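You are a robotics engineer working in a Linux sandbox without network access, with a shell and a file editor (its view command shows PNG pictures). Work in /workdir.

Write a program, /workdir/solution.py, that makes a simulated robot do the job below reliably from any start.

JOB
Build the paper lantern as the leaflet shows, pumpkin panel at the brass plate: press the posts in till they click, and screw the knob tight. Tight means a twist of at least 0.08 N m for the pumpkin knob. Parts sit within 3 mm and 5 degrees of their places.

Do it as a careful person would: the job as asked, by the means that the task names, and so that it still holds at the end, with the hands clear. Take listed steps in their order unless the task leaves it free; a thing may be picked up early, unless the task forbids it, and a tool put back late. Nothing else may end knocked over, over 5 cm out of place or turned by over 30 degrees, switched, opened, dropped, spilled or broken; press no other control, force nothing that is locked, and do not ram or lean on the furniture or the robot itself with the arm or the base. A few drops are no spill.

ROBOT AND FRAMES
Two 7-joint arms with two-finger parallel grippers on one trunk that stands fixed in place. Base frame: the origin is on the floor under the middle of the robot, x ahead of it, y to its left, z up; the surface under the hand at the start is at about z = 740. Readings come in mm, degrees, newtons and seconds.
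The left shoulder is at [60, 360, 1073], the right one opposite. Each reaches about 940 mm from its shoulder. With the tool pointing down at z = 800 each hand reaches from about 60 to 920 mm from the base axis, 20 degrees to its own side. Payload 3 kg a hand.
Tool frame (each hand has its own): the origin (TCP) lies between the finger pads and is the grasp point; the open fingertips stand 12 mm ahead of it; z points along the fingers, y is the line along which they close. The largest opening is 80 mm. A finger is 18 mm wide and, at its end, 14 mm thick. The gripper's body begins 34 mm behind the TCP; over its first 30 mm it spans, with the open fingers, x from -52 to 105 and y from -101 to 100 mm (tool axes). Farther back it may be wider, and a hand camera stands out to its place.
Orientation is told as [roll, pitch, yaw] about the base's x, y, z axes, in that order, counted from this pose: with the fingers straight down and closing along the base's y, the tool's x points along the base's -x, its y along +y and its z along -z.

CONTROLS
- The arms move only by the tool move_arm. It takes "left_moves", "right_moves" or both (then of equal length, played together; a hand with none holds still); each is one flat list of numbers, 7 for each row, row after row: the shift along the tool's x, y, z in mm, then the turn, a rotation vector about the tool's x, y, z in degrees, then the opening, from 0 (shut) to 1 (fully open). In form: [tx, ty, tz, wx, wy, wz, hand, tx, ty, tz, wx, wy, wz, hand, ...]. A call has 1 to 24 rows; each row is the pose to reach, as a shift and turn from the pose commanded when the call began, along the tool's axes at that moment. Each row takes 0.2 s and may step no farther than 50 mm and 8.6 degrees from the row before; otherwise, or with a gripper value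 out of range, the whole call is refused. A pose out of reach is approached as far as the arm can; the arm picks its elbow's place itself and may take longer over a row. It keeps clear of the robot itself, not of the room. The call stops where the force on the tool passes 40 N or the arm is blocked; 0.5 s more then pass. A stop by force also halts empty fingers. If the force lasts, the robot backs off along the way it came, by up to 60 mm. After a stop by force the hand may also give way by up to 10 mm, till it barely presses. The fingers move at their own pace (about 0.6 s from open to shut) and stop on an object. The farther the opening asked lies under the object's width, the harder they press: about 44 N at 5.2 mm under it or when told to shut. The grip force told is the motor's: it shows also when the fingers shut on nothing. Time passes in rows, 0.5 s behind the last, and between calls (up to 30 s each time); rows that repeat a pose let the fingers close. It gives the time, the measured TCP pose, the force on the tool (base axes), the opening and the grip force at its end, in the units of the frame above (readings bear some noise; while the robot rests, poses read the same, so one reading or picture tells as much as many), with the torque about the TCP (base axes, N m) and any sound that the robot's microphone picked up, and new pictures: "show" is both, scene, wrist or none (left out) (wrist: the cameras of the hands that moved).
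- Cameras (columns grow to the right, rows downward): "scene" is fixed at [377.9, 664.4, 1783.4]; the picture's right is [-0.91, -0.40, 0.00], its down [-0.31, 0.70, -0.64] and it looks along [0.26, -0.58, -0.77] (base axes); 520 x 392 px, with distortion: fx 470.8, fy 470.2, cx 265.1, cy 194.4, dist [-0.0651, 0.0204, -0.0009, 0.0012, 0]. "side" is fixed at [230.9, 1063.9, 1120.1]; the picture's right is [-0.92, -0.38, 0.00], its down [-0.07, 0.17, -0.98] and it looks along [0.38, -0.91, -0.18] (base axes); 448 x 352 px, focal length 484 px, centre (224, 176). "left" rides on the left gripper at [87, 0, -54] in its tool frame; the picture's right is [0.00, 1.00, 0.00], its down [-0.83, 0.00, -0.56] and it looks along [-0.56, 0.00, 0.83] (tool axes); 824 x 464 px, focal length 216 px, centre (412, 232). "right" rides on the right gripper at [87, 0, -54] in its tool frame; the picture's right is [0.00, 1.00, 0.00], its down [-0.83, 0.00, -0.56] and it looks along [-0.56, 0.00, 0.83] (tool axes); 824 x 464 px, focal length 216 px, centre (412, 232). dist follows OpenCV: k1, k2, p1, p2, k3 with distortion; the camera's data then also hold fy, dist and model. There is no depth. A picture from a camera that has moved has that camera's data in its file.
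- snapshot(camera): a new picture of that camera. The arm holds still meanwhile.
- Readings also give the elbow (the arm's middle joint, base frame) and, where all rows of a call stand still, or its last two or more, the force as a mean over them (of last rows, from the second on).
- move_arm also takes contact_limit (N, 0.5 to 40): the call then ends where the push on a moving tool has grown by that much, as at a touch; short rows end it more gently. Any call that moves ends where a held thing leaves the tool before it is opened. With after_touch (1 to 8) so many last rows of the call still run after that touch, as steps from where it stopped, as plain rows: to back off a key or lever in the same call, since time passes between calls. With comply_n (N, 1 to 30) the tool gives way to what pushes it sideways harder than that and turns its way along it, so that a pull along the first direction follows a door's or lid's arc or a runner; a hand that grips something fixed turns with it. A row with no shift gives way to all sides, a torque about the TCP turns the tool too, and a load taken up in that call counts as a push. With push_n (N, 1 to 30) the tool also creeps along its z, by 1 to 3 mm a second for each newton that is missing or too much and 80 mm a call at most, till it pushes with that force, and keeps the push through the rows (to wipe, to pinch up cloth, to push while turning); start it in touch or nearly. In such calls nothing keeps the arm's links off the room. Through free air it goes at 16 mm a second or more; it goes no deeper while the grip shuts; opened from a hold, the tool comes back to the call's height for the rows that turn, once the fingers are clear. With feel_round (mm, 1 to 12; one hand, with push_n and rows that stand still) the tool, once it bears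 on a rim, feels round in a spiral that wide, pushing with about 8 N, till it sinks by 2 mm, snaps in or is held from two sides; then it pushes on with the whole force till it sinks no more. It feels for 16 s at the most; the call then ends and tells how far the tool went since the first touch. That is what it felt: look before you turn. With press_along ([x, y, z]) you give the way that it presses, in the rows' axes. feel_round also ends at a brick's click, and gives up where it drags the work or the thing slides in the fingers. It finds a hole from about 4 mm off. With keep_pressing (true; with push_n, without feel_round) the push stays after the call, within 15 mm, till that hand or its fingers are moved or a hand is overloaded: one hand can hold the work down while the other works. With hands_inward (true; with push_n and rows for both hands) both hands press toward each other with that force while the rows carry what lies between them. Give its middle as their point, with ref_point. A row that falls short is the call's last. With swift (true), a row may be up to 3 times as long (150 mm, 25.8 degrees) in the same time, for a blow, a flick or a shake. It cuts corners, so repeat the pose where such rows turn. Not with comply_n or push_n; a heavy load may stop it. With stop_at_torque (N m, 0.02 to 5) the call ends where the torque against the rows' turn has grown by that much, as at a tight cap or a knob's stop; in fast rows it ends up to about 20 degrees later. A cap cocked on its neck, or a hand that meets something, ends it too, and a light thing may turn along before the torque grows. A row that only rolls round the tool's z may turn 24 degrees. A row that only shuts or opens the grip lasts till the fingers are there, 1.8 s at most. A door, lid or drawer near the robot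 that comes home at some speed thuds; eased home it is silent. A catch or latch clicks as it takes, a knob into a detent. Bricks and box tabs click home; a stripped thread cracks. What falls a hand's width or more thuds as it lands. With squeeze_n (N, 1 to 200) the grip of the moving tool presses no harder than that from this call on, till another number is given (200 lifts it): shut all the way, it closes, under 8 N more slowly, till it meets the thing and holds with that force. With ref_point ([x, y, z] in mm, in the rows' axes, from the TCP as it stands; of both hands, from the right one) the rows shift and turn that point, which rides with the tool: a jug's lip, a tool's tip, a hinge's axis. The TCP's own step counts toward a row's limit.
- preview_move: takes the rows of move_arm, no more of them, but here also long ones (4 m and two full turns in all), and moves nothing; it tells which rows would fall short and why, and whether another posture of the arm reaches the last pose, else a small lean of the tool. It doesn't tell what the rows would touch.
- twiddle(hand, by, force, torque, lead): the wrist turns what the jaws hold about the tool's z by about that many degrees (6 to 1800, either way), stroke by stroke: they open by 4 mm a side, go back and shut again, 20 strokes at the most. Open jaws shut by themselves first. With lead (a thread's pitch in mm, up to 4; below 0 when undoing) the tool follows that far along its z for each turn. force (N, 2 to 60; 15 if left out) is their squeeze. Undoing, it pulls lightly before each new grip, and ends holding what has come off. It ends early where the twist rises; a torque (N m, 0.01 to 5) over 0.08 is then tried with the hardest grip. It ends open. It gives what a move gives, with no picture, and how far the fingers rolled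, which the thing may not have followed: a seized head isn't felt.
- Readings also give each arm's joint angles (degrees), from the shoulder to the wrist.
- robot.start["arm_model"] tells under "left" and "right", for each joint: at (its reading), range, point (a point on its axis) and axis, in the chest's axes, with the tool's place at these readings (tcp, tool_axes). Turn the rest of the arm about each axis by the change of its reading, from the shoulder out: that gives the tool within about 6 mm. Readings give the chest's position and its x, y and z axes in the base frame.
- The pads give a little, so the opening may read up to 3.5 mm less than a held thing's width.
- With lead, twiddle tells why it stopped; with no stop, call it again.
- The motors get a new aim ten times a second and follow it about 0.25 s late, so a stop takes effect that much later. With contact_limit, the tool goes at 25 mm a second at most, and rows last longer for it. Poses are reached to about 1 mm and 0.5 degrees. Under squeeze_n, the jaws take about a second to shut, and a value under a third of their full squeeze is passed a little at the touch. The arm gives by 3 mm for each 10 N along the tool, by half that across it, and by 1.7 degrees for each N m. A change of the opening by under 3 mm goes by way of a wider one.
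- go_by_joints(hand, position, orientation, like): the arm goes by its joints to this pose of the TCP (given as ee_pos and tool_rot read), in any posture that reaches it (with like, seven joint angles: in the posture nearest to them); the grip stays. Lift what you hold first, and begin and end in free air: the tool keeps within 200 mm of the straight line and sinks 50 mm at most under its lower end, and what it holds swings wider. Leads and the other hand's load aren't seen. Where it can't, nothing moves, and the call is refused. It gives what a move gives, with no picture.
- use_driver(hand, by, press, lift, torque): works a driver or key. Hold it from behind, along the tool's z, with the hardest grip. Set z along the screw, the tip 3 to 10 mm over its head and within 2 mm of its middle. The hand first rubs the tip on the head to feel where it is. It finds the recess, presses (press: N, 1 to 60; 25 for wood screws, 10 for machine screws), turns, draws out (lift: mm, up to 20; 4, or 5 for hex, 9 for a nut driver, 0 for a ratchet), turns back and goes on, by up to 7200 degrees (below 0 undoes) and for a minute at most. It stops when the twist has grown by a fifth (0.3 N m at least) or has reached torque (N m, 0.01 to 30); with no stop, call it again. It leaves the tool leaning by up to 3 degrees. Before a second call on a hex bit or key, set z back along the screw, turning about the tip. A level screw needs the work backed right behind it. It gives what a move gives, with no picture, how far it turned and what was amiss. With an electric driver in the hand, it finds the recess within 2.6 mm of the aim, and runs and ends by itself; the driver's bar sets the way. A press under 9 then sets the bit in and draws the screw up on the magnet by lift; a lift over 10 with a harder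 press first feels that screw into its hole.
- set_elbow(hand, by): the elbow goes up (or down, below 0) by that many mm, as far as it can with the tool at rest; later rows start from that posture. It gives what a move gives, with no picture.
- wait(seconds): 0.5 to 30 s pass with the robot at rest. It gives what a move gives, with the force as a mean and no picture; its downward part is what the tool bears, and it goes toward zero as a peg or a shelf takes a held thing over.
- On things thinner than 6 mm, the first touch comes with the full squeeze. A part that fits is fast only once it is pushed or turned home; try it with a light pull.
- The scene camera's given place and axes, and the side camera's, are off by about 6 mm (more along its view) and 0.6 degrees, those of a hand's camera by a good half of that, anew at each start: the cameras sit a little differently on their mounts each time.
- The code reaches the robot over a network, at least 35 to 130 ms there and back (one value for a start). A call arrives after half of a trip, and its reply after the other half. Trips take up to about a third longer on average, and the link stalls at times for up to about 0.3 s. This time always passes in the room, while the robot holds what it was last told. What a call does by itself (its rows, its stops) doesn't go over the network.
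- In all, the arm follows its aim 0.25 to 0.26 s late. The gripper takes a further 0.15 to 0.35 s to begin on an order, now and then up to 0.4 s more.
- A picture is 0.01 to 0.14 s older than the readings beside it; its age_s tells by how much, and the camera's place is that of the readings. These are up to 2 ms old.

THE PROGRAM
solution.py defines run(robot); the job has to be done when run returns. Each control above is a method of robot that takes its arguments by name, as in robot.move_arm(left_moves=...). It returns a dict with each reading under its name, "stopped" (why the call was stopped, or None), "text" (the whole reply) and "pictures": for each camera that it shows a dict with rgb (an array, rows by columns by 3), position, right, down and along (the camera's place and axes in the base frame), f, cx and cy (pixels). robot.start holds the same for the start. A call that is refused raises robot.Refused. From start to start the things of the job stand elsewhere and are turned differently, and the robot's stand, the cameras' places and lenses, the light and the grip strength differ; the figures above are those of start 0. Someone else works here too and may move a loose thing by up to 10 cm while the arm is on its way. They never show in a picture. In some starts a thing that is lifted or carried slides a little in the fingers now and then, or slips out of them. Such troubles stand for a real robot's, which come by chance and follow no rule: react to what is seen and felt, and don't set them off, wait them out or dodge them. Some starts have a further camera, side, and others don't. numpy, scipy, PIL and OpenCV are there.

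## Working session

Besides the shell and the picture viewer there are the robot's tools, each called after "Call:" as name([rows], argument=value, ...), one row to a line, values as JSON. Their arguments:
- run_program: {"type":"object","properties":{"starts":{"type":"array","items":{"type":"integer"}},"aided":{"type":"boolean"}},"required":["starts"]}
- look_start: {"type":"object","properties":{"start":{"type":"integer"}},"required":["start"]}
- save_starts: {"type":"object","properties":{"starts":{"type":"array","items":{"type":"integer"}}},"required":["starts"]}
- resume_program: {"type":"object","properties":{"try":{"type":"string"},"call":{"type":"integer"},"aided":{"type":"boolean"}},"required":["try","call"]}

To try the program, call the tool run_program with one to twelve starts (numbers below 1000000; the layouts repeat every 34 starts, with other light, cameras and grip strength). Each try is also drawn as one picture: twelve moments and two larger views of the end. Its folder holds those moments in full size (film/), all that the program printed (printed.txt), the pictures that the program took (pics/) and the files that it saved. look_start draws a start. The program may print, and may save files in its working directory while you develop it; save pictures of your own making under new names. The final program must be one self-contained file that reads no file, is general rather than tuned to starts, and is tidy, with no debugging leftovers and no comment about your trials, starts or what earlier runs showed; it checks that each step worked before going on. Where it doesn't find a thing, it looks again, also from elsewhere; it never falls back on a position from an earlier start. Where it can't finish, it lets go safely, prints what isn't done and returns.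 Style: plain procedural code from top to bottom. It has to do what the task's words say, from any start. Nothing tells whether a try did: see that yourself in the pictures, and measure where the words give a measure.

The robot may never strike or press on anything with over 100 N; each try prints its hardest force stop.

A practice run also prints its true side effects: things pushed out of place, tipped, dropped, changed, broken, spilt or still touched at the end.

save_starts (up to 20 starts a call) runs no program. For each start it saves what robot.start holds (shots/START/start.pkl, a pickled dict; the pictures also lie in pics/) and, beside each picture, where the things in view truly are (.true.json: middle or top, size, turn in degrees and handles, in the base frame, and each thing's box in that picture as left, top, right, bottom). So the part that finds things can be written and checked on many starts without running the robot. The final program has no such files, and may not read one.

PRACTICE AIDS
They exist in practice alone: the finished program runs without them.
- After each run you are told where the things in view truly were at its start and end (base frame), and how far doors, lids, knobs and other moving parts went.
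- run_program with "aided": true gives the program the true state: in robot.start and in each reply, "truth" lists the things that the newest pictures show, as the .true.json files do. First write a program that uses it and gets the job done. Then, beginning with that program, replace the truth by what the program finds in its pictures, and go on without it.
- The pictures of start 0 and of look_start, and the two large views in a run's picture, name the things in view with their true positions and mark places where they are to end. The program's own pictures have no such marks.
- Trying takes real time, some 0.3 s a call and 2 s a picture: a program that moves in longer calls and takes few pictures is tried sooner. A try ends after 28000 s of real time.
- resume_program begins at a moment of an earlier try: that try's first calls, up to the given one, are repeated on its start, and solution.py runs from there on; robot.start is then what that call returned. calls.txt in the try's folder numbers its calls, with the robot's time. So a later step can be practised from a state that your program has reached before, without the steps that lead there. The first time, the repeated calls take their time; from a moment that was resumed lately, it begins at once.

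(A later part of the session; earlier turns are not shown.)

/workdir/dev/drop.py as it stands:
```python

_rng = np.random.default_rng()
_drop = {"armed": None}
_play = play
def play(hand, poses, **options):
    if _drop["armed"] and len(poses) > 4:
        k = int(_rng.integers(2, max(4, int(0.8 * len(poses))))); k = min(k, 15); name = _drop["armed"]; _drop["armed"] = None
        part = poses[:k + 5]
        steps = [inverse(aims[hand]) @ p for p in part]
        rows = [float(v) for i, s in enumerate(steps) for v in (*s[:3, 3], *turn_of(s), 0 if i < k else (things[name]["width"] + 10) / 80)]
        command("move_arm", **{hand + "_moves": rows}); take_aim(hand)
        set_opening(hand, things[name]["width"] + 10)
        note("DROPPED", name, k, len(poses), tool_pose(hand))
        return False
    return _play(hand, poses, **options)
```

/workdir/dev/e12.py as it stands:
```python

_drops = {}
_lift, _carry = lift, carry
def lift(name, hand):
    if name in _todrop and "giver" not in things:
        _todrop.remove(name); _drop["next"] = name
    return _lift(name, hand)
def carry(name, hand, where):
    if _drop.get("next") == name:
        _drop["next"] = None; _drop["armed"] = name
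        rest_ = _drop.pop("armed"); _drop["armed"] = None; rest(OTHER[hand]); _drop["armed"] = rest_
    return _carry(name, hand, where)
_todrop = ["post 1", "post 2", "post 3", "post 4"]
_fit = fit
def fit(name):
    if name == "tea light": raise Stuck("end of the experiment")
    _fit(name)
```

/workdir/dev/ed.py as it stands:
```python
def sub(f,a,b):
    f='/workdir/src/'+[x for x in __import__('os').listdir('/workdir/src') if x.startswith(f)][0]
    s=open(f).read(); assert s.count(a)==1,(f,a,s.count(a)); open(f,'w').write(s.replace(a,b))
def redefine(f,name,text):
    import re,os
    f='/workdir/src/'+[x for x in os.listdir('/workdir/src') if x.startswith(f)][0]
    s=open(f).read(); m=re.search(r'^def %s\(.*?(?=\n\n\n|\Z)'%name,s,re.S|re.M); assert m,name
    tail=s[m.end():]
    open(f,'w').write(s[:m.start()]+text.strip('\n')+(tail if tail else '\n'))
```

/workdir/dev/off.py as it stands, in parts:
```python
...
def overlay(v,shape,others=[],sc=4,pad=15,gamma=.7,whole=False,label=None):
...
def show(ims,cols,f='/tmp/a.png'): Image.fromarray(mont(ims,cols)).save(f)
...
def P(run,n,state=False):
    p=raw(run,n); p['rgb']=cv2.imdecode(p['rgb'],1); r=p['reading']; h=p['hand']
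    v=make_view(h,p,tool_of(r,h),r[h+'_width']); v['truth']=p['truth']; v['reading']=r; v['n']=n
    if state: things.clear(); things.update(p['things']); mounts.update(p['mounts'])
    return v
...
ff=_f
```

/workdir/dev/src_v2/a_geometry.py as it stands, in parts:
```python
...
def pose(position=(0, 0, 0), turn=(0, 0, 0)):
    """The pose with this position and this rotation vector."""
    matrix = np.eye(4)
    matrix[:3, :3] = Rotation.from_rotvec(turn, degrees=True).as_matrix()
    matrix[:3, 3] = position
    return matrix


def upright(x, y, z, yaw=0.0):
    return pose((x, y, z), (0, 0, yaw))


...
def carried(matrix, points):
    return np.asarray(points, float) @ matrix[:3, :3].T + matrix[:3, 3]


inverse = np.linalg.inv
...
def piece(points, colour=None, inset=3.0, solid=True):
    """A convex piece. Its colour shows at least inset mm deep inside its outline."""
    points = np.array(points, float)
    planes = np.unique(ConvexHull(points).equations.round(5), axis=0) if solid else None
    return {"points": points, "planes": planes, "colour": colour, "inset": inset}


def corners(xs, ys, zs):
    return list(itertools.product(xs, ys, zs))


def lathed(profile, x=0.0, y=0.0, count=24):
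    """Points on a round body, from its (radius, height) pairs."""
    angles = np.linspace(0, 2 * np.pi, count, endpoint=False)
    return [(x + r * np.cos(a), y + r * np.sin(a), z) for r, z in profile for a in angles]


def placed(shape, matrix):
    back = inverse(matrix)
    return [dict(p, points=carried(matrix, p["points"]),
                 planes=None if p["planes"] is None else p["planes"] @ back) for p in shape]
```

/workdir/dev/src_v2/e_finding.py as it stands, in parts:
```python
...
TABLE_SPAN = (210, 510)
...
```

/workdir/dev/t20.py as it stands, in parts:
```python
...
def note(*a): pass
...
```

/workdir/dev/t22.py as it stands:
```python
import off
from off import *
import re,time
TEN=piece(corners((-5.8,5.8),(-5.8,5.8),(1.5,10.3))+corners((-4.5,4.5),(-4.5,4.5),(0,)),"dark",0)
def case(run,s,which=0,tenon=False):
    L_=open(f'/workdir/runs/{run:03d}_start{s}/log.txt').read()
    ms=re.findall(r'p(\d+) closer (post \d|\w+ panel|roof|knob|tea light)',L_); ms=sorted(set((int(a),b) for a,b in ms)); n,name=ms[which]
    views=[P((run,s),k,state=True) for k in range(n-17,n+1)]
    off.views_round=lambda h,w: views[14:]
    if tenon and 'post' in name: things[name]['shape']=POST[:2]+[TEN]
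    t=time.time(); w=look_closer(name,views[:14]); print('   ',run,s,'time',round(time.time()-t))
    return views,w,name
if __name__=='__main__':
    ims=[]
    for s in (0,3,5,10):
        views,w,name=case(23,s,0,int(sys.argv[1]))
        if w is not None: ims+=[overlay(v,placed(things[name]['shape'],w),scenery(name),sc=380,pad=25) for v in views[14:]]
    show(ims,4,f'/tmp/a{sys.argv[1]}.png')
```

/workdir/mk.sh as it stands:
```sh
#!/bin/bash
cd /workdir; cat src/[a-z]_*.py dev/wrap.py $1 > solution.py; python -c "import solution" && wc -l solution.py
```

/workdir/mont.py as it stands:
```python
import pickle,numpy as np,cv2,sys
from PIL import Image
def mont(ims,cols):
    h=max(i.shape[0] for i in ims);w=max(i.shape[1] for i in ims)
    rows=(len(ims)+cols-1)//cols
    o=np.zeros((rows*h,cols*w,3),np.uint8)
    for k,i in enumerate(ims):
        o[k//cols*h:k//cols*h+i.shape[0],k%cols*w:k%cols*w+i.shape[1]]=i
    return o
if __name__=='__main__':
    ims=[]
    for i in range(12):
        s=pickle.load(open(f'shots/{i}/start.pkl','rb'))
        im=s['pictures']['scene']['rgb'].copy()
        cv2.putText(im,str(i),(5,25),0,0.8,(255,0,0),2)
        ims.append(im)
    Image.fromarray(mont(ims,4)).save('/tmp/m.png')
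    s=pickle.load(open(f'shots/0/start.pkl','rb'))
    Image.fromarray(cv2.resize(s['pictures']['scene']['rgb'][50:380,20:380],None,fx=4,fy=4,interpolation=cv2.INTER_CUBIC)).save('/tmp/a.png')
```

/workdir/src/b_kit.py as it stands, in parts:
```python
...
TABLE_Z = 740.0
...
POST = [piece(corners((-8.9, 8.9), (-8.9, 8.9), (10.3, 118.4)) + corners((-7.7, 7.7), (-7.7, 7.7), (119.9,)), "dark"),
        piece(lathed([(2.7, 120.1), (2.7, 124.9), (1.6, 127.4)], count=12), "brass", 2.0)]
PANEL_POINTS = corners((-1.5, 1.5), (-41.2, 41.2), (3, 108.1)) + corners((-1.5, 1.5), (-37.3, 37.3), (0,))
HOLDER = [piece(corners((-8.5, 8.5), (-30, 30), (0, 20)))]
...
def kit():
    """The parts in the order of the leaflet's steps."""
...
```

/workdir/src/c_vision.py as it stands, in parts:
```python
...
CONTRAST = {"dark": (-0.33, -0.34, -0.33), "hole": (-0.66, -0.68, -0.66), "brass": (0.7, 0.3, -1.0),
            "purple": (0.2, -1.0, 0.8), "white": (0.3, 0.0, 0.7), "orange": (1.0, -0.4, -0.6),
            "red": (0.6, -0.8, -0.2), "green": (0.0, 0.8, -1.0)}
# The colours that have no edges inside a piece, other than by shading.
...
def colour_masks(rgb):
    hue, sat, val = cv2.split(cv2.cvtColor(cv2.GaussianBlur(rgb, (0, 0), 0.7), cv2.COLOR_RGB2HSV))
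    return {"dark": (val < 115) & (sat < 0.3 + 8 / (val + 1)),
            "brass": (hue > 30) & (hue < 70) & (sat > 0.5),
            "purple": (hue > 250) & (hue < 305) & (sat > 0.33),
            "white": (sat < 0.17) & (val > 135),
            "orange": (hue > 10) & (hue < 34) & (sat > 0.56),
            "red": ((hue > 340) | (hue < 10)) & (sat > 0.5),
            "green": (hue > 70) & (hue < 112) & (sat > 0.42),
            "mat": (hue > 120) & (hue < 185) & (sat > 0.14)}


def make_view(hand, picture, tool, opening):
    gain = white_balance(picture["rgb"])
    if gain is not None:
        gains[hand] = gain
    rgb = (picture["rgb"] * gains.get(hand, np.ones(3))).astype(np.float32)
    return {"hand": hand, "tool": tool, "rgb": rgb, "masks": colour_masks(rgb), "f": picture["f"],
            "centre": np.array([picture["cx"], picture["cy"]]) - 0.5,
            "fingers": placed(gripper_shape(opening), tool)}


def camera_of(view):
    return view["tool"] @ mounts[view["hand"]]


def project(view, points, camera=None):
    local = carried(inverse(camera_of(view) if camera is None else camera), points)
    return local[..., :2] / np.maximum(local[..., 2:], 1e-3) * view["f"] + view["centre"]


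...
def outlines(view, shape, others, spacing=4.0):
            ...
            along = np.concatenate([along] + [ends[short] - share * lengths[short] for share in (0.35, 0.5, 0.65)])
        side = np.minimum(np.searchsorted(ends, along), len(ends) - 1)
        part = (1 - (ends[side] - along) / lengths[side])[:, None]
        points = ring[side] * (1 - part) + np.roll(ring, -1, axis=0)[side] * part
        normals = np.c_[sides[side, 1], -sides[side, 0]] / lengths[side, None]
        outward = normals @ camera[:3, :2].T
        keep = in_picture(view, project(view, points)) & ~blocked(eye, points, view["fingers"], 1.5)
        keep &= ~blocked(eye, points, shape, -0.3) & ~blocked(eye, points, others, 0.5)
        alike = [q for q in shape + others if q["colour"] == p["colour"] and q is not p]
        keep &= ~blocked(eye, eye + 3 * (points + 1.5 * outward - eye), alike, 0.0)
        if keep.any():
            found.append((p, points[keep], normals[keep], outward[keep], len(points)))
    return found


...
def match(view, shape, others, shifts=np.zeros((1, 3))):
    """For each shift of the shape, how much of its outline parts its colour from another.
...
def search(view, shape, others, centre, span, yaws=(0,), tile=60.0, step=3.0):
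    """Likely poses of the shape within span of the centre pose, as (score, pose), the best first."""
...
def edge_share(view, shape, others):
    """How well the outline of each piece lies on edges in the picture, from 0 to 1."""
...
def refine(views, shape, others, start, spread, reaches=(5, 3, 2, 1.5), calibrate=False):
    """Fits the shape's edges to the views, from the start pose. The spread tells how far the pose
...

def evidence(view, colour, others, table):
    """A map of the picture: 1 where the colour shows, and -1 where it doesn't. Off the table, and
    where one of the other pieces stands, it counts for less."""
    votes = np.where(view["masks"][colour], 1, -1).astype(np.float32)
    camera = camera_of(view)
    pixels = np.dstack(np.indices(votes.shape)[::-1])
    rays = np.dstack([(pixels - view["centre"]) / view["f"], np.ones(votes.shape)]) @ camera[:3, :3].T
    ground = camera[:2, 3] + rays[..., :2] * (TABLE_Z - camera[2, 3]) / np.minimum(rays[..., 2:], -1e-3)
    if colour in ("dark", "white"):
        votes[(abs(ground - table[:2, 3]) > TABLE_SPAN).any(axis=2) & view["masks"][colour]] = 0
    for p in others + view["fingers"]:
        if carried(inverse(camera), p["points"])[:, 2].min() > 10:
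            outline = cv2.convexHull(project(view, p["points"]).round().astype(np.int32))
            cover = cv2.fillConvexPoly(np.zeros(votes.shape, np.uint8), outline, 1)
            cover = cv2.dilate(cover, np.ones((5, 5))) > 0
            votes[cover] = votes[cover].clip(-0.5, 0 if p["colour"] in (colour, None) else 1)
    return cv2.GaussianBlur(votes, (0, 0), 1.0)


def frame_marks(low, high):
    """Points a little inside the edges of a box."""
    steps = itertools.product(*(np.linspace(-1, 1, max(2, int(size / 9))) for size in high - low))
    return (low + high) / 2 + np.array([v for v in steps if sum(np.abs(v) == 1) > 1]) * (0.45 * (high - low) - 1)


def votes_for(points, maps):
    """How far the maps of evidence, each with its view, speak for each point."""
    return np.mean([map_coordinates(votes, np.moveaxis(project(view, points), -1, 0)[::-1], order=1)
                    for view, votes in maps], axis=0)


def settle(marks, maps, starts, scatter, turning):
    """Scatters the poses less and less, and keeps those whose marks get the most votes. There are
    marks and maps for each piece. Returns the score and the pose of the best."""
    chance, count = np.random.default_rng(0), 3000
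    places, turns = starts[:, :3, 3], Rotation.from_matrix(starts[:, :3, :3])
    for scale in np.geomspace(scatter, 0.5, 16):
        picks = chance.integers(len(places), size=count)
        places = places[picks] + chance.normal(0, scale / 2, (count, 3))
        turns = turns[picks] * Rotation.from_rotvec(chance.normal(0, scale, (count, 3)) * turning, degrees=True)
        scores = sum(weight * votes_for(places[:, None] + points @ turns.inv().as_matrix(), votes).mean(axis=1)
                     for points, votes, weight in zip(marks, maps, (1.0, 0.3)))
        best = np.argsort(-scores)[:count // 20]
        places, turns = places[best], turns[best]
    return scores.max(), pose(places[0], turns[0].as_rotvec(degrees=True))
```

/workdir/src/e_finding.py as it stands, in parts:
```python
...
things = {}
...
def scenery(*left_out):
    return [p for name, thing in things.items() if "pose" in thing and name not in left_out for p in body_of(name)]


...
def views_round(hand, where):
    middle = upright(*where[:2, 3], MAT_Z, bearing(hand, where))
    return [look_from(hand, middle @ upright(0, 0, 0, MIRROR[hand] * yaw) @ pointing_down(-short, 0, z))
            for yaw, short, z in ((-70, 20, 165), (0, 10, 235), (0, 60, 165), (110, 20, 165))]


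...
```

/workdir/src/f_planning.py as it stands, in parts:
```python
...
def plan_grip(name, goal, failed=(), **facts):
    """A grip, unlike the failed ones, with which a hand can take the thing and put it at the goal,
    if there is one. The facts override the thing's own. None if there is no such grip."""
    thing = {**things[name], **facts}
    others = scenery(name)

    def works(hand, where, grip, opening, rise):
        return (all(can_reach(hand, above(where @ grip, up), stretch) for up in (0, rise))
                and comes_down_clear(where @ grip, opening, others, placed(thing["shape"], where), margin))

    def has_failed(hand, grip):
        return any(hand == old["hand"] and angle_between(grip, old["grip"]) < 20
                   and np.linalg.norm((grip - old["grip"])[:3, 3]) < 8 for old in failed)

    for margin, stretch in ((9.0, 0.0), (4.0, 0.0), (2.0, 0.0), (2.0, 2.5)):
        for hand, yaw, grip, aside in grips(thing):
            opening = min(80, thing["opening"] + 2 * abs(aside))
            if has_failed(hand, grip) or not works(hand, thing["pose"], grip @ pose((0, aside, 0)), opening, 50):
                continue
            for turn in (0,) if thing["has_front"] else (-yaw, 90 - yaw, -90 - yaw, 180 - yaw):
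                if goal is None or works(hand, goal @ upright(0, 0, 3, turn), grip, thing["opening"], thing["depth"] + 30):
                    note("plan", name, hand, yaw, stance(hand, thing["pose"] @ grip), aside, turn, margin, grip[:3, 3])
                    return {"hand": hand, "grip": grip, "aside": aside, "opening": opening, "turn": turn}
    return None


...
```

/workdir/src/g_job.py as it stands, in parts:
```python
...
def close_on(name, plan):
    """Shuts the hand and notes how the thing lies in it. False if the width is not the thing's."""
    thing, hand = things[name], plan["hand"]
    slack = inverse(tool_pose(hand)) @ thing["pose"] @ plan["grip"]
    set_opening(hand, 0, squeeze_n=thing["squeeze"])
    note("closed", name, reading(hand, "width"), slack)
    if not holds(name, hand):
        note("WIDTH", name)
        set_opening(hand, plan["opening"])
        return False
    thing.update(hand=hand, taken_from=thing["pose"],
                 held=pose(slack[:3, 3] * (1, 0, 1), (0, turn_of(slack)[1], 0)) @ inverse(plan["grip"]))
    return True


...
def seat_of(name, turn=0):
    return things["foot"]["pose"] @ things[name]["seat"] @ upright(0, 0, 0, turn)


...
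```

View /tmp/a.png

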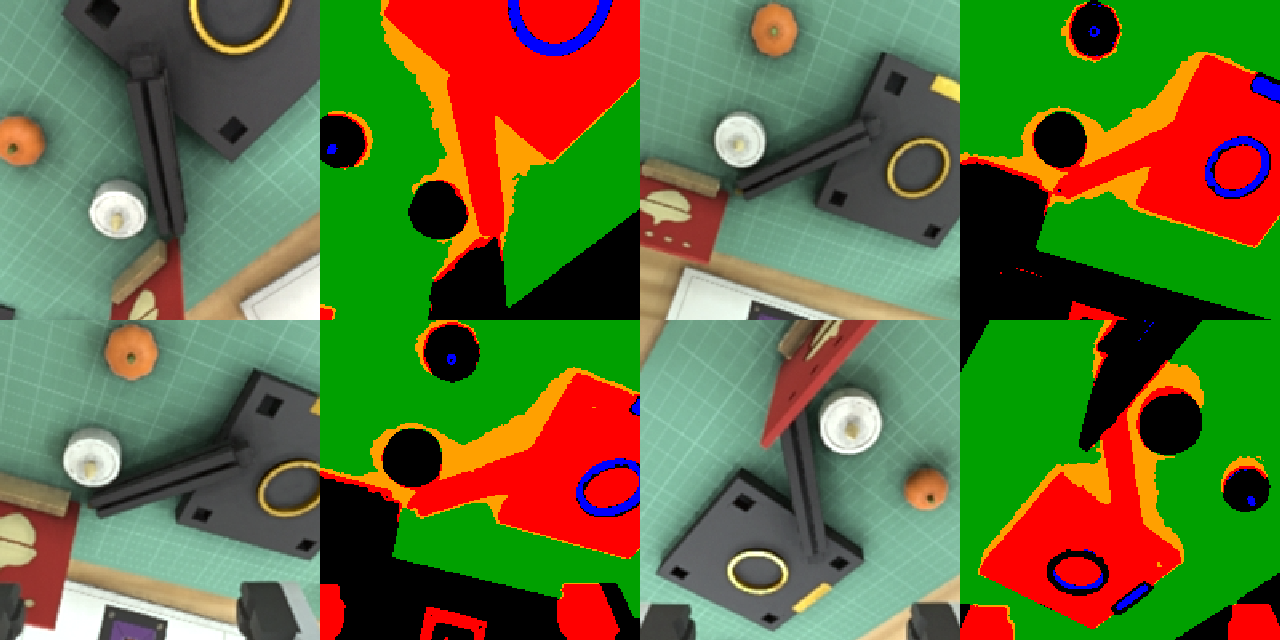

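```bash
cd /workdir/dev && cat > t25.py <<'E'
import off
from off import *
import re,glob
off.note=lambda *a:None
TEN=piece(corners((-5.8,5.8),(-5.8,5.8),(1.5,10.3))+corners((-4.5,4.5),(-4.5,4.5),(0,)),"dark",0)
for d in sorted(glob.glob('/workdir/runs/019_*')+glob.glob('/workdir/runs/020_*')):
    run=int(d.split('/')[-1][:3]); s=int(d.split('start')[1]); L_=open(d+'/log.txt').read()
    n=int(re.search(r'p(\d+) found',L_)[1])
    vs=[P((run,s),k) for k in (1,2,3,8,9,10)]; P((run,s),n+1,state=True)
    row=[]
    for name in ('foot','roof','post 1','post 2','post 3','post 4'):
        shape=placed(things[name]['shape'],things[name]['pose']); o=scenery(name)
        a=sorted(match(v,shape,o)[0] for v in vs)[-2:]
        b=sorted(match(dict(v,masks=dict(v['masks'],dark=v['masks']['dark']&~v['masks']['mat'])),shape,o)[0] for v in vs)[-2:]
        row.append(f"{a[1]:.2f}/{a[0]:.2f}>{b[1]:.2f}/{b[0]:.2f}")
    print(s,' '.join(row))
E
python t25.py
```

```text
30 0.92/0.67>0.74/0.50 0.98/0.97>0.97/0.93 0.95/0.95>0.82/0.74 0.93/0.89>0.85/0.83 0.91/0.83>0.87/0.74 0.93/0.87>0.91/0.86
31 0.82/0.76>0.65/0.56 0.97/0.96>0.93/0.90 0.92/0.88>0.90/0.78 0.94/0.87>0.88/0.85 0.90/0.89>0.88/0.87 0.93/0.90>0.89/0.87
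32 0.79/0.76>0.64/0.53 0.98/0.98>0.96/0.95 0.92/0.91>0.92/0.80 0.91/0.84>0.81/0.77 0.89/0.86>0.83/0.80 0.91/0.87>0.88/0.84
33 0.65/0.62>0.59/0.57 1.00/0.99>0.97/0.97 0.97/0.97>0.94/0.91 0.96/0.96>0.94/0.92 0.96/0.91>0.96/0.91 0.91/0.91>0.91/0.90
35 0.75/0.74>0.64/0.45 1.00/0.99>0.98/0.97 0.97/0.88>0.88/0.85 0.89/0.84>0.79/0.78 0.91/0.84>0.91/0.84 0.89/0.85>0.85/0.81
37 0.83/0.65>0.67/0.46 1.00/0.98>1.00/0.98 1.00/0.97>0.97/0.90 0.89/0.88>0.91/0.78 0.97/0.92>0.98/0.92 0.95/0.91>0.95/0.87
38 0.73/0.62>0.58/0.49 1.00/0.98>0.97/0.94 0.95/0.95>0.98/0.90 0.86/0.86>0.82/0.80 0.94/0.91>0.91/0.83 0.91/0.91>0.91/0.85
39 0.85/0.64>0.78/0.56 0.97/0.96>0.97/0.94 0.93/0.92>0.90/0.85 0.92/0.90>0.88/0.88 0.91/0.83>0.91/0.82 0.91/0.81>0.89/0.81
40 0.81/0.77>0.61/0.45 1.00/1.00>0.99/0.88 0.97/0.95>0.85/0.72 0.92/0.89>0.80/0.76 0.91/0.88>0.83/0.78 0.91/0.87>0.87/0.83
41 0.86/0.70>0.75/0.60 1.00/1.00>0.99/0.97 0.95/0.94>0.87/0.85 0.95/0.88>0.87/0.86 0.90/0.89>0.90/0.85 0.91/0.85>0.87/0.85
42 0.82/0.70>0.61/0.50 0.98/0.98>0.95/0.95 1.00/0.90>0.97/0.82 0.91/0.88>0.86/0.84 0.91/0.84>0.85/0.84 0.91/0.89>0.87/0.84
47 0.88/0.77>0.76/0.52 1.00/0.94>0.95/0.91 0.95/0.92>0.90/0.74 0.88/0.88>0.86/0.84 0.92/0.83>0.88/0.80 0.91/0.89>0.89/0.83
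1001 0.82/0.73>0.64/0.51 1.00/1.00>0.97/0.95 0.97/0.92>0.90/0.89 0.94/0.94>0.83/0.80 0.91/0.90>0.91/0.78 0.93/0.90>0.91/0.89
1002 0.64/0.61>0.56/0.55 1.00/0.99>0.99/0.98 0.97/0.95>0.90/0.88 0.92/0.92>0.92/0.90 0.92/0.90>0.90/0.87 0.93/0.91>0.91/0.89
1003 0.76/0.68>0.65/0.65 1.00/0.99>0.99/0.99 0.93/0.92>0.92/0.86 0.88/0.87>0.89/0.87 0.91/0.90>0.90/0.89 0.91/0.90>0.91/0.88
1004 0.82/0.68>0.72/0.52 1.00/0.98>0.96/0.94 0.93/0.88>0.93/0.86 0.87/0.84>0.85/0.80 0.92/0.84>0.91/0.84 0.94/0.86>0.91/0.84
1005 0.76/0.72>0.52/0.47 1.00/1.00>0.95/0.94 1.00/1.00>0.97/0.77 0.94/0.91>0.92/0.87 0.92/0.88>0.92/0.84 0.95/0.91>0.95/0.85
1006 0.85/0.74>0.64/0.51 1.00/1.00>0.99/0.98 0.97/0.89>0.90/0.78 0.96/0.89>0.85/0.82 0.91/0.89>0.87/0.80 0.91/0.89>0.87/0.86
1007 0.89/0.75>0.64/0.54 1.00/0.96>0.99/0.92 0.95/0.88>0.72/0.71 0.93/0.89>0.63/0.61 0.90/0.89>0.85/0.83 0.91/0.89>0.85/0.83
1008 0.74/0.64>0.66/0.52 1.00/1.00>0.98/0.95 0.95/0.95>0.90/0.87 0.94/0.87>0.94/0.83 0.88/0.86>0.84/0.84 0.91/0.88>0.90/0.86
1009 0.64/0.62>0.51/0.48 1.00/1.00>0.97/0.96 0.97/0.93>0.97/0.89 0.88/0.86>0.90/0.80 0.91/0.87>0.91/0.82 0.93/0.84>0.91/0.84
1010 0.83/0.67>0.68/0.53 0.96/0.95>0.95/0.94 0.92/0.82>0.87/0.80 0.90/0.86>0.84/0.82 0.92/0.89>0.90/0.89 0.89/0.87>0.85/0.85
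1011 0.86/0.77>0.62/0.58 1.00/0.99>0.99/0.96 1.00/0.98>0.97/0.85 0.90/0.87>0.89/0.78 0.96/0.91>0.87/0.85 0.93/0.86>0.89/0.79
1012 0.83/0.73>0.63/0.58 1.00/0.99>0.97/0.97 0.95/0.95>0.95/0.87 0.94/0.88>0.88/0.86 0.90/0.90>0.88/0.82 0.93/0.87>0.89/0.87
```

```bash
cd /workdir/dev && python - <<'E'
from ed import *
sub('c_','''    votes = np.where(view["masks"][colour], 1, -1).astype(np.float32)''','''    votes = np.where(view["masks"][colour], 1 - 1.5 * view["masks"]["mat"], -1).astype(np.float32)''')
sub('f_','''    others = scenery(name)

    def works(hand, where, grip, opening, rise):''','''    at_start, at_goal = scenery(name), scenery(name, "giver")

    def works(hand, where, grip, opening, rise, others):''')
sub('f_','''            if has_failed(hand, grip) or not works(hand, thing["pose"], grip @ pose((0, aside, 0)), opening, 50):''','''            if has_failed(hand, grip) or not works(hand, thing["pose"], grip @ pose((0, aside, 0)), opening, 50, at_start):''')
sub('f_','''thing["opening"], thing["depth"] + 30):''','''thing["opening"], thing["depth"] + 30, at_goal):''')
E
python t22.py 1 | grep -v candidate
```

```text
closer post 1 <621.7 149.1 758.3|76.3 -76.7 -66.1> 0.54 0.90 [-0.02  0.99 -0.16] [0.85 0.67 0.85 0.77]
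closer post 1 <620.9 149.1 758.2|63.7 61.2 73.2> 0.45 0.63 [0.02 0.99 0.16] [0.39 0.33 0.35 0.41]
    23 0 time 10
closer post 1 <787.4 -55.7 754.9|-72.4 -99.4 -122.2> 0.39 0.70 [ 0.65  0.76 -0.  ] [0.89 0.78 0.54 0.61]
closer post 1 <788.7 -55.6 752.4|97.3 7.4 -52.8> 0.35 0.55 [-0.63  0.78 -0.05] [0.38 0.36 0.38 0.40]
    23 3 time 10
closer post 1 <627.0 98.6 759.6|-76.4 -76.4 63.7> 0.60 0.90 [ 0.01 -0.98 -0.17] [0.89 0.80 0.93 0.70]
closer post 1 <625.3 98.6 759.3|-61.9 63.0 -73.6> 0.46 0.59 [-0.01 -0.99  0.16] [0.34 0.34 0.47 0.38]
    23 5 time 9
closer post 1 <740.9 -88.5 764.1|-72.1 -39.5 34.7> 0.36 0.26 [ 0.13 -0.98  0.16] [0.15 0.09 0.21 0.08]
closer post 1 <748.5 -94.7 763.2|-41.4 109.9 -84.9> 0.36 0.32 [-0.13 -0.97 -0.19] [0.26 0.15 0.24 0.07]
    23 10 time 10
```

```bash
cd /workdir/dev && cat > t24.py <<'E'
import off
from off import *
from t22 import *
rec=[]
_s=off.settle
def st(*a):
    r=_s(*a); rec.append(r[1]); print('settle',round(r[0],2),ff(r[1]),r[1][2,:3]); return r
off.settle=st
views,w,name=case(23,10,0,1)
print([t for t in views[-1]['truth'] or [] if 'post' in t['name']])
ims=[]
for w in rec[1:]:
    ims+=[overlay(v,placed(things[name]['shape'],w@pose((0,0,-60))),scenery(name),sc=380,pad=25) for v in views[14:]]
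show(ims,4)
E
python t24.py
```

```text
settle 0.34 <740.1 -87.8 765.2|-14.6 -82.9 -53.1> [0.91 0.37 0.17]
settle 0.36 <740.4 -88.5 764.9|-20.1 -80.3 -45.2> [0.96 0.23 0.17]
closer post 1 <740.9 -88.5 764.1|-72.1 -39.5 34.7> 0.36 0.26 [ 0.13 -0.98  0.16] [0.15 0.09 0.21 0.08]
settle 0.36 <746.9 -94.6 763.5|113.2 -55.0 99.5> [ 0.96 -0.18 -0.2 ]
closer post 1 <748.5 -94.7 763.2|-41.4 109.9 -84.9> 0.36 0.32 [-0.13 -0.97 -0.19] [0.26 0.15 0.24 0.07]
    23 10 time 10
[]
```

View /tmp/a.png

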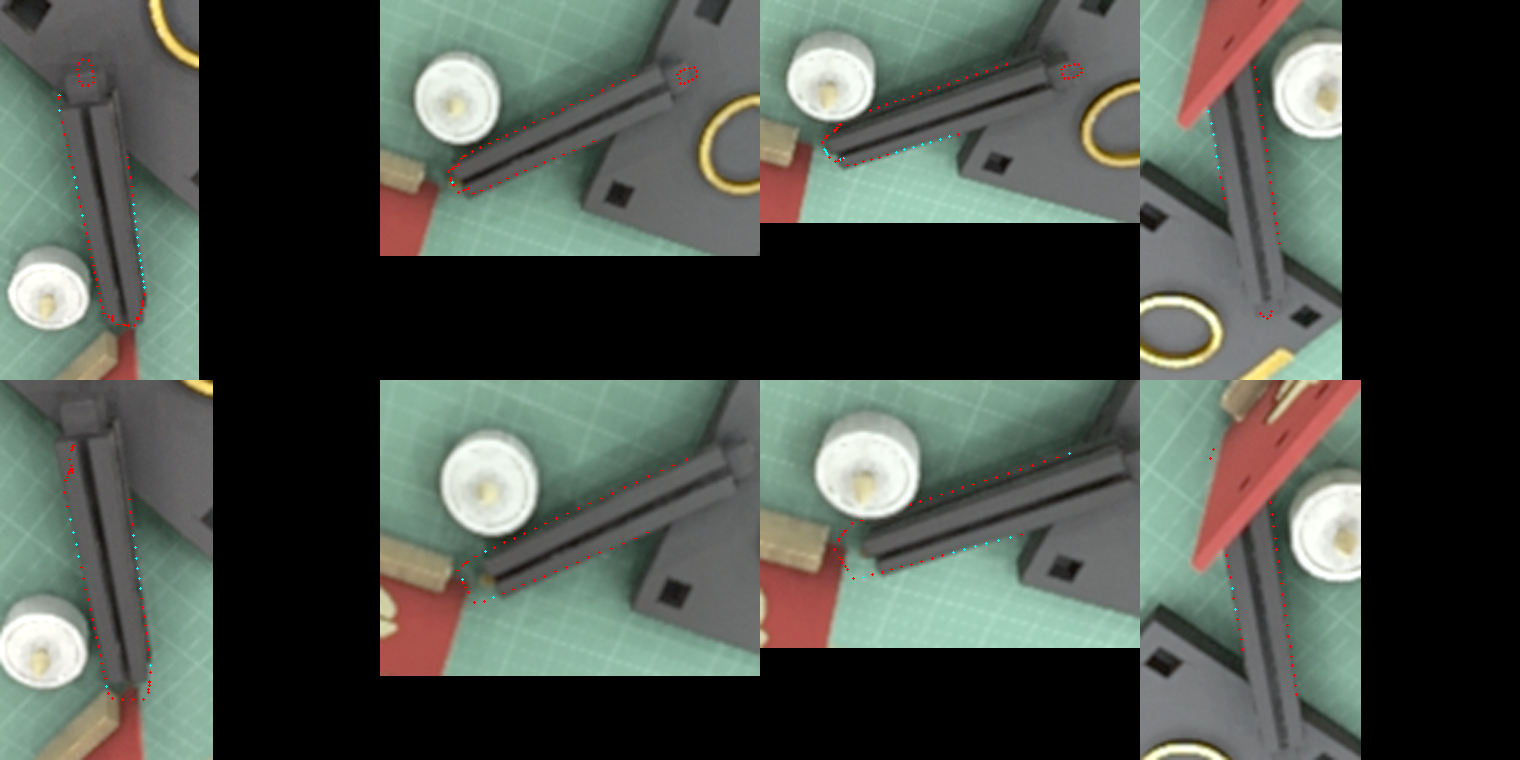

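```bash
cd /workdir/dev && cat > t24.py <<'E'
import off
from off import *
from t22 import *
_ev=off.evidence
def ev(view,colour,others,table):
    e=_ev(view,colour,others,table)
    return e.clip(0) if colour=='brass' else e
off.evidence=ev
CONTRAST['dark']=eval(sys.argv[1])
ims=[]
for s in (0,3,5,10):
    views,w,name=case(23,s,0,1)
    if w is not None: ims+=[overlay(v,placed(things[name]['shape'],w),scenery(name),sc=380,pad=25) for v in views[14:]]
show(ims,4,f'/tmp/a{sys.argv[2]}.png')
E
(python t24.py "(0.5,-1.5,0.5)" 1 > /tmp/o1 & python t24.py "(1.0,-2.0,0.7)" 2 > /tmp/o2; wait); cat /tmp/o1 /tmp/o2
```

```text
closer post 1 <621.7 149.1 758.2|76.2 -76.7 -66.0> 0.69 0.92 [-0.02  0.99 -0.16] [0.82 0.67 0.84 0.75]
closer post 1 <620.8 149.1 758.1|-61.3 63.5 -73.8> 0.66 0.64 [-0.01 -0.99  0.16] [0.35 0.33 0.34 0.36]
    23 0 time 10
closer post 1 <787.0 -55.3 756.8|-11.9 99.4 80.1> 0.63 0.68 [-0.7   0.71  0.01] [0.82 0.78 0.51 0.61]
closer post 1 <788.1 -54.5 754.9|94.5 7.7 -56.4> 0.62 0.52 [-0.66  0.76  0.01] [0.40 0.36 0.39 0.37]
    23 3 time 11
closer post 1 <627.0 98.6 759.5|-76.5 -76.3 63.9> 0.72 0.91 [ 0.   -0.99 -0.17] [0.87 0.81 0.94 0.67]
closer post 1 <624.9 98.6 759.0|-61.6 62.2 -74.0> 0.67 0.60 [-0.   -0.98  0.17] [0.29 0.31 0.41 0.35]
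    23 5 time 10
closer post 1 <738.0 -86.3 765.7|97.7 35.6 42.8> 0.52 0.55 [ 0.16  0.97 -0.18] [0.13 0.38 0.34 0.31]
closer post 1 <741.3 -89.0 764.4|-70.9 -39.5 34.8> 0.52 0.36 [ 0.14 -0.97  0.18] [0.16 0.10 0.21 0.14]
    23 10 time 10
closer post 1 <621.7 149.1 758.2|76.0 -76.8 -66.0> 0.69 0.90 [-0.01  0.99 -0.16] [0.76 0.61 0.79 0.67]
closer post 1 <620.8 149.1 758.0|-61.4 63.6 -73.9> 0.66 0.62 [-0.01 -0.99  0.16] [0.29 0.29 0.30 0.30]
    23 0 time 10
closer post 1 <787.7 -55.5 757.7|-3.7 102.4 85.7> 0.63 0.68 [-0.59  0.81  0.01] [0.58 0.72 0.38 0.70]
closer post 1 <788.1 -55.0 757.7|69.2 103.7 -125.7> 0.62 0.46 [-0.58 -0.81  0.01] [0.28 0.43 0.32 0.37]
    23 3 time 10
closer post 1 <627.0 98.6 759.5|-76.6 -76.2 63.9> 0.72 0.91 [ 0.   -0.99 -0.17] [0.81 0.80 0.92 0.58]
closer post 1 <625.1 98.6 759.1|-61.6 62.3 -74.1> 0.67 0.59 [-0.   -0.98  0.17] [0.26 0.31 0.38 0.30]
    23 5 time 10
closer post 1 <737.5 -85.9 765.6|97.5 35.3 43.0> 0.52 0.74 [ 0.17  0.97 -0.18] [0.19 0.41 0.35 0.47]
closer post 1 <741.3 -89.0 764.5|-70.7 -40.1 33.7> 0.52 0.48 [ 0.16 -0.97  0.18] [0.20 0.14 0.23 0.22]
    23 10 time 10
```

```bash
cd /workdir/dev && cat > t26.py <<'E'
import off
from off import *
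import re,glob
off.note=lambda *a:None
TEN=piece(corners((-5.8,5.8),(-5.8,5.8),(1.5,10.3))+corners((-4.5,4.5),(-4.5,4.5),(0,)),"dark",0)
R=[];S=[];M=[]
for d in sorted(glob.glob('/workdir/runs/019_*')):
    run=19; s=int(d.split('start')[1]); L_=open(d+'/log.txt').read()
    for kind,out in (('held',R),('sits',S),('measure',M)):
      for m in re.finditer(r'p(\d+) %s (post \d)'%kind,L_):
        v=P((run,s),int(m[1]),state=True); name=m[2]; th=things[name]; o=scenery(name); r=[]
        for shape in (POST[:2],POST[:2]+[TEN]):
            if kind=='held':
                w,sh=refine([v],placed(shape,th['held']),o,v['tool'],(0.5,0.3,0.7,0.1,0.3,0.2),(3,2,1.5)); w=w@th['held']
            elif kind=='sits': w,sh=refine([v],shape,o,seat_of(name),(2,2,2,.5,.5,1))
            else: w,sh=refine([v],shape,o,th['pose'],th['spread'],(8,5,3,2,1.5))
            r.append((w,sh))
        out.append(np.r_[(inverse(r[0][0])@r[1][0])[:3,3],r[0][1],r[1][1]])
for X in (R,S,M):
    X=np.array(X); print(len(X),'mean',X.mean(0),'sd',X.std(0),'min',X.min(0),'max',X.max(0))
E
python t26.py
```

```text
102 mean [-0.02  0.    0.    0.95  0.96] sd [0.05 0.   0.   0.04 0.03] min [-0.23 -0.01 -0.01  0.85  0.85] max [0.1  0.02 0.02 1.   1.  ]
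48 mean [-0.   -0.    0.    0.96  0.96] sd [0.   0.   0.   0.03 0.03] min [-0.   -0.   -0.    0.84  0.84] max [0. 0. 0. 1. 1.]
147 mean [-0.   -0.    0.    0.97  0.97] sd [0.04 0.   0.   0.02 0.02] min [-0.14 -0.01 -0.    0.82  0.81] max [0.34 0.01 0.   1.   1.  ]
```

```bash
cd /workdir/dev && python - <<'E'
from ed import *
sub('b_','''        piece(lathed([(2.7, 120.1), (2.7, 124.9), (1.6, 127.4)], count=12), "brass", 2.0)]
''','''        piece(lathed([(2.7, 120.1), (2.7, 124.9), (1.6, 127.4)], count=12), "brass", 2.0),
        piece(corners((-5.8, 5.8), (-5.8, 5.8), (1.5, 10.3)) + corners((-4.5, 4.5), (-4.5, 4.5), (0,)), "dark", 0)]
''')
sub('c_','''            "red": (0.6, -0.8, -0.2), "green": (0.0, 0.8, -1.0)}''','''            "red": (0.6, -0.8, -0.2), "green": (0.0, 0.8, -1.0), "grey": (1.0, -2.0, 0.7)}''')
sub('c_','''    return {"dark": (val < 115) & (sat < 0.3 + 8 / (val + 1)),
''','''    dark = (val < 115) & (sat < 0.3 + 8 / (val + 1))
    mat = (hue > 120) & (hue < 185) & (sat > 0.14)
    return {"dark": dark, "mat": mat, "grey": dark & ~mat,
''')
sub('c_','''(sat > 0.42),
            "mat": (hue > 120) & (hue < 185) & (sat > 0.14)}''','''(sat > 0.42)}''')
sub('c_','''def make_view(''','''def look_alike(a, b):
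    """Grey is the dark colour too, but told from the shadows on the mat."""
    return a == b or {a, b} == {"dark", "grey"}


def make_view(''')
sub('c_','''if q["colour"] == p["colour"] and q is not p]''','''if look_alike(q["colour"], p["colour"]) and q is not p]''')
redefine('c_','evidence','''
def evidence(view, colour, others, table):
    """A map of the picture: 1 where the colour shows on the table, and -1 where it doesn't show.
    Where one of the other pieces stands, it counts for less."""
    camera = camera_of(view)
    pixels = np.dstack(np.indices(view["rgb"].shape[:2])[::-1])
    rays = np.dstack([(pixels - view["centre"]) / view["f"], np.ones(pixels.shape[:2])]) @ camera[:3, :3].T
    ground = camera[:2, 3] + rays[..., :2] * (TABLE_Z - camera[2, 3]) / np.minimum(rays[..., 2:], -1e-3)
    on_table = (abs(ground - table[:2, 3]) < TABLE_SPAN + 60).all(axis=2)
    votes = np.where(view["masks"][colour], on_table, -1).astype(np.float32)
    for p in others + view["fingers"]:
        if carried(inverse(camera), p["points"])[:, 2].min() > 10:
            outline = cv2.convexHull(project(view, p["points"]).round().astype(np.int32))
            cover = cv2.fillConvexPoly(np.zeros(votes.shape, np.uint8), outline, 1)
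            cover = cv2.dilate(cover, np.ones((5, 5))) > 0
            explained = p["colour"] is None or look_alike(p["colour"], colour)
            votes[cover] = votes[cover].clip(-0.5, 0 if explained else 1)
    return cv2.GaussianBlur(votes, (0, 0), 1.0)
''')
E
grep -n "def look_closer" -A36 ../src/e_finding.py | head -5
```

```text
100:def look_closer(name, views):
101-    """Goes round the place where the thing's colour shows unaccounted for. Returns the thing's pose
102-    there, also if it lies on something or has toppled, or None."""
103-    thing, mat, others = things[name], things["mat"]["pose"], scenery(name)
104-    topples, pieces = thing["side_grip"] is not None, thing["shape"][:2]
```

```bash
cd /workdir/dev && python - <<'E'
from ed import *
sub('c_','TABLE_SPAN + 60).all','TABLE_SPAN).all')
redefine('c_','settle','''
def settle(marks, maps, starts, scatter, turning):
    """Scatters the poses less and less, and keeps those whose marks get the most votes.
    Returns the score and the pose of the best."""
    chance, count = np.random.default_rng(0), 3000
    places, turns = starts[:, :3, 3], Rotation.from_matrix(starts[:, :3, :3])
    for scale in np.geomspace(scatter, 0.5, 16):
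        picks = chance.integers(len(places), size=count)
        places = places[picks] + chance.normal(0, scale / 2, (count, 3))
        turns = turns[picks] * Rotation.from_rotvec(chance.normal(0, scale, (count, 3)) * turning, degrees=True)
        scores = votes_for(places[:, None] + marks @ turns.inv().as_matrix(), maps).mean(axis=1)
        best = np.argsort(-scores)[:count // 20]
        places, turns = places[best], turns[best]
    return scores.max(), pose(places[0], turns[0].as_rotvec(degrees=True))
''')
redefine('e_','look_closer','''
def look_closer(name, views):
    """Goes round the place where the thing's colour shows unaccounted for. Returns the thing's pose
    there, also if it lies on something or has toppled, or None."""
    thing, mat, others = things[name], things["mat"]["pose"], scenery(name)
    topples = thing["side_grip"] is not None
    if topples:
        thing["spread"] = (3, 3, 3, 3, 3, 5)
        thing["shape"] = [dict(p, colour="grey") if p["colour"] == "dark" else p for p in thing["shape"]]
    shape, turning = thing["shape"], np.array(thing["spread"][3:]) > 0
    low, high = shape[0]["points"].min(axis=0) * (1, 1, 0), shape[0]["points"].max(axis=0)
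    middle = (low + high) / 2
    marks = frame_marks(low - middle, high - middle)

    def maps_of(seen):
        return [(view, evidence(view, shape[0]["colour"], scenery(name, "stands"), mat)) for view in seen]

    maps = maps_of(views)
    grid = carried(mat, list(itertools.product(*(np.arange(-s, s, 6) for s in TABLE_SPAN), range(0, 130, 6))))
    places = grid[np.argsort(-votes_for(grid, maps))[:300]].repeat(10, axis=0)
    turns = Rotation.random(len(places), random_state=0).as_rotvec(degrees=True) * topples
    rough = settle(marks, maps, np.array([pose(*start) for start in zip(places, turns)]), 15, turning)[1]
    close = views_round("left" if rough[1, 3] > 0 else "right", rough)
    score, rough = settle(marks, maps + maps_of(close), rough[None], 6, turning)
    if topples and not thing["has_front"]:
        rough = rough @ upright(0, 0, 0, np.degrees(np.arctan2(rough[2, 0], -rough[2, 1])))
    found = []
    for flip in (0, 180) if topples else (0,):
        start = rough @ pose(turn=(flip, 0, 0)) @ pose(-middle)
        where, share = refine(close, shape, others, start, thing["spread"], (8, 5, 3, 2, 1.5))
        note("closer", name, where @ pose(middle), score, share, where[2, :3], [edge_share(v, placed(shape, where), others) for v in close])
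        if score > 0.15 and share > 0.5:
            found.append((share + np.mean([edge_share(view, placed(shape, where), others) for view in close]), where))
    return max(found, key=lambda item: item[0])[1] if found else None
''')
sub('g_','''    thing.update(hand=hand, taken_from=thing["pose"],
''','''    thing.update(hand=hand, taken_from=thing["pose"], shape=kit()[name]["shape"],
''')
E
sed -i "s/things\[name\]\['shape'\]=POST\[:2\]+\[TEN\]/things[name]['shape']=POST/" t22.py; python t22.py 1
```

```text
closer post 1 <620.8 149.1 758.0|-61.3 63.5 -73.9> 0.63 0.61 [-0.01 -0.99  0.16] [0.29 0.29 0.30 0.30]
closer post 1 <621.6 149.1 758.2|76.1 -76.8 -66.0> 0.63 0.90 [-0.01  0.99 -0.16] [0.76 0.61 0.79 0.67]
    23 0 time 5
closer post 1 <786.8 -55.1 755.2|-87.7 25.8 -23.9> 0.55 0.97 [-0.02 -1.   -0.01] [0.96 0.86 0.61 0.77]
closer post 1 <787.7 -53.8 754.9|87.0 -23.7 -26.2> 0.55 0.61 [-0.02  1.    0.01] [0.41 0.42 0.46 0.38]
    23 3 time 5
closer post 1 <625.0 98.6 759.0|-61.5 62.3 -74.0> 0.65 0.60 [-0.   -0.98  0.17] [0.26 0.30 0.38 0.30]
closer post 1 <627.0 98.6 759.5|76.5 -76.7 -64.8> 0.65 0.90 [-0.01  0.99 -0.17] [0.80 0.79 0.91 0.58]
    23 5 time 5
closer post 1 <737.8 -86.1 765.3|-42.9 108.7 -85.1> 0.48 0.68 [-0.12 -0.98 -0.19] [0.18 0.42 0.35 0.43]
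closer post 1 <741.2 -89.0 764.3|47.0 -86.4 -109.6> 0.48 0.46 [-0.12  0.98  0.18] [0.19 0.12 0.23 0.21]
    23 10 time 5
```

View /tmp/a1.png

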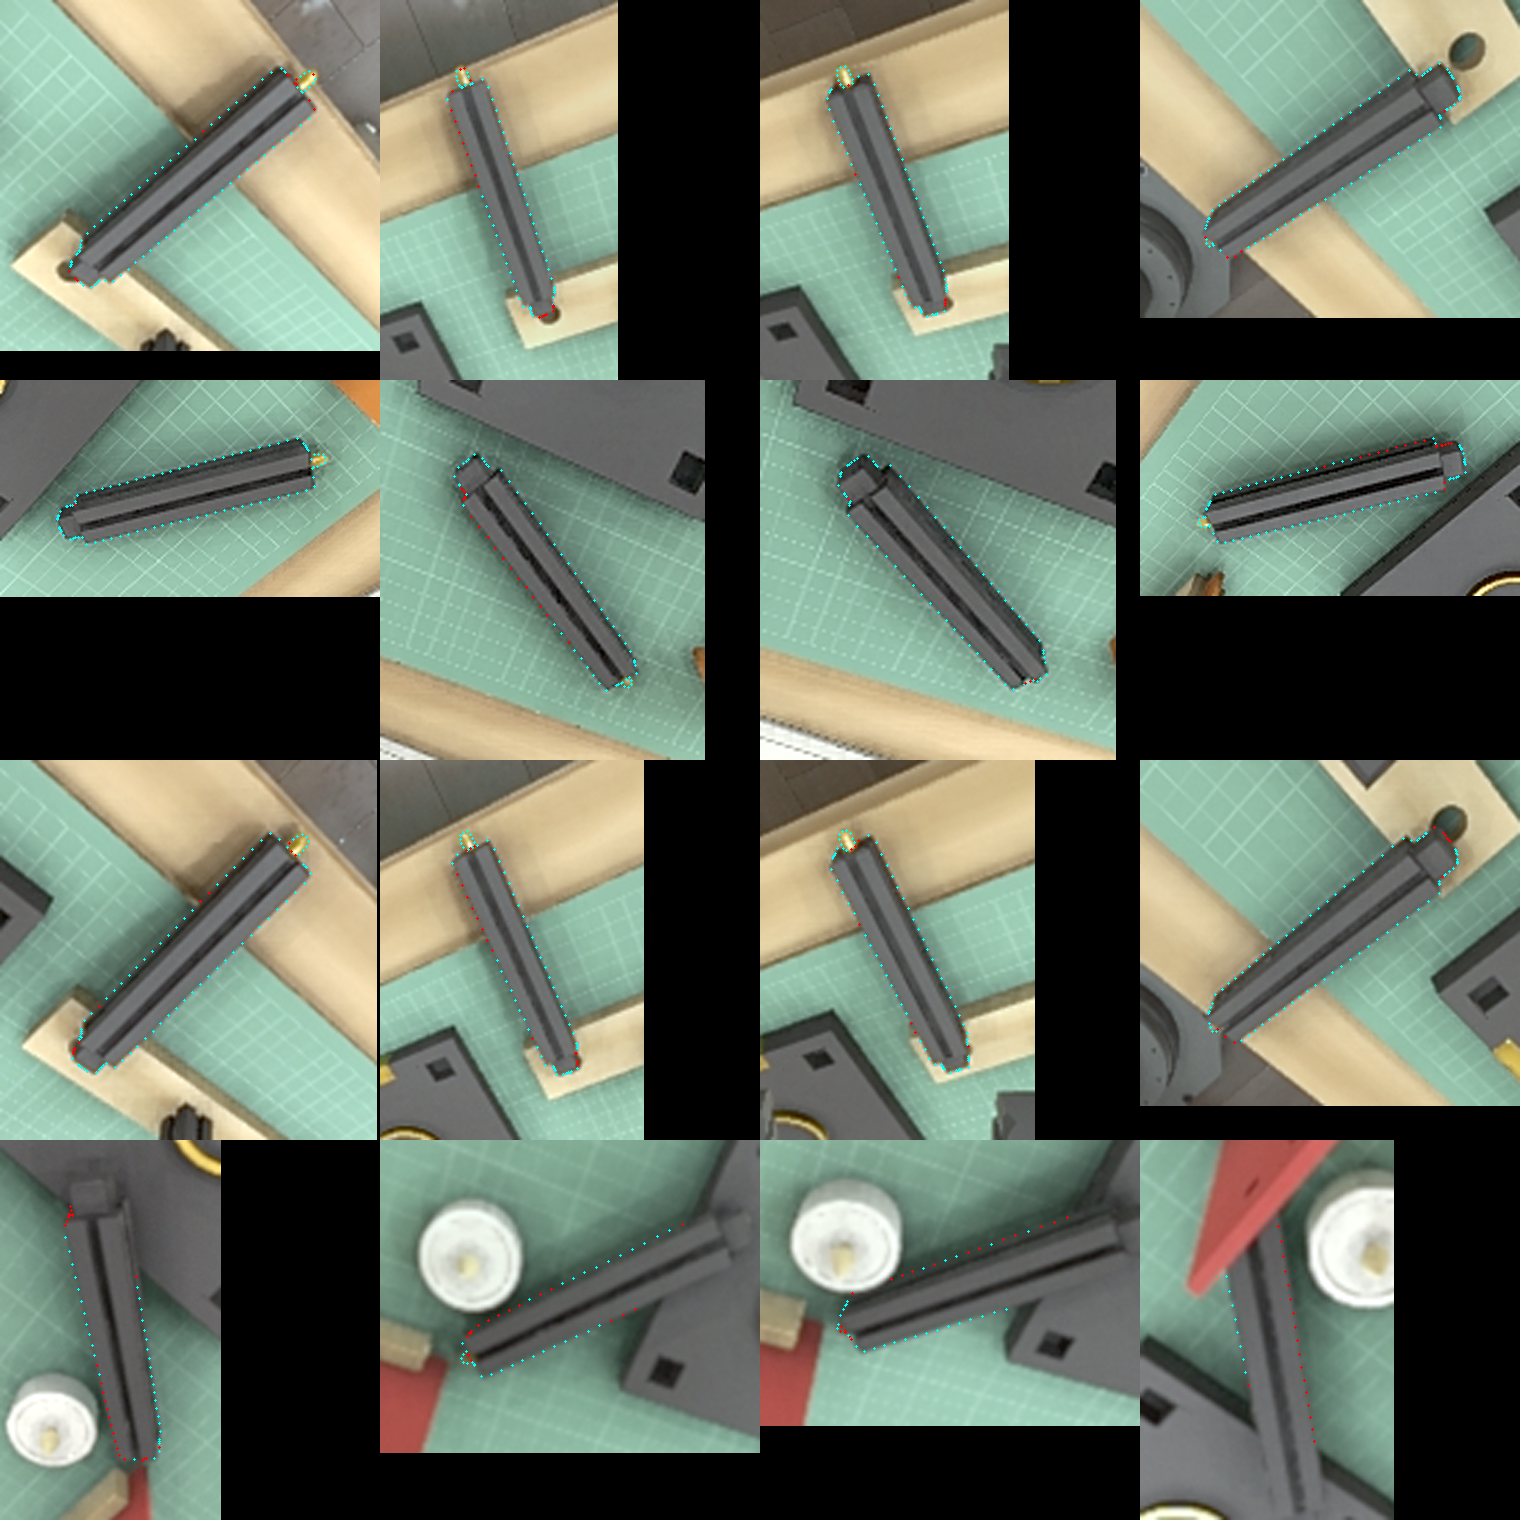

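```bash
cd /workdir && ./mk.sh "dev/drop.py dev/e12.py"
```

```text
1453 solution.py
```

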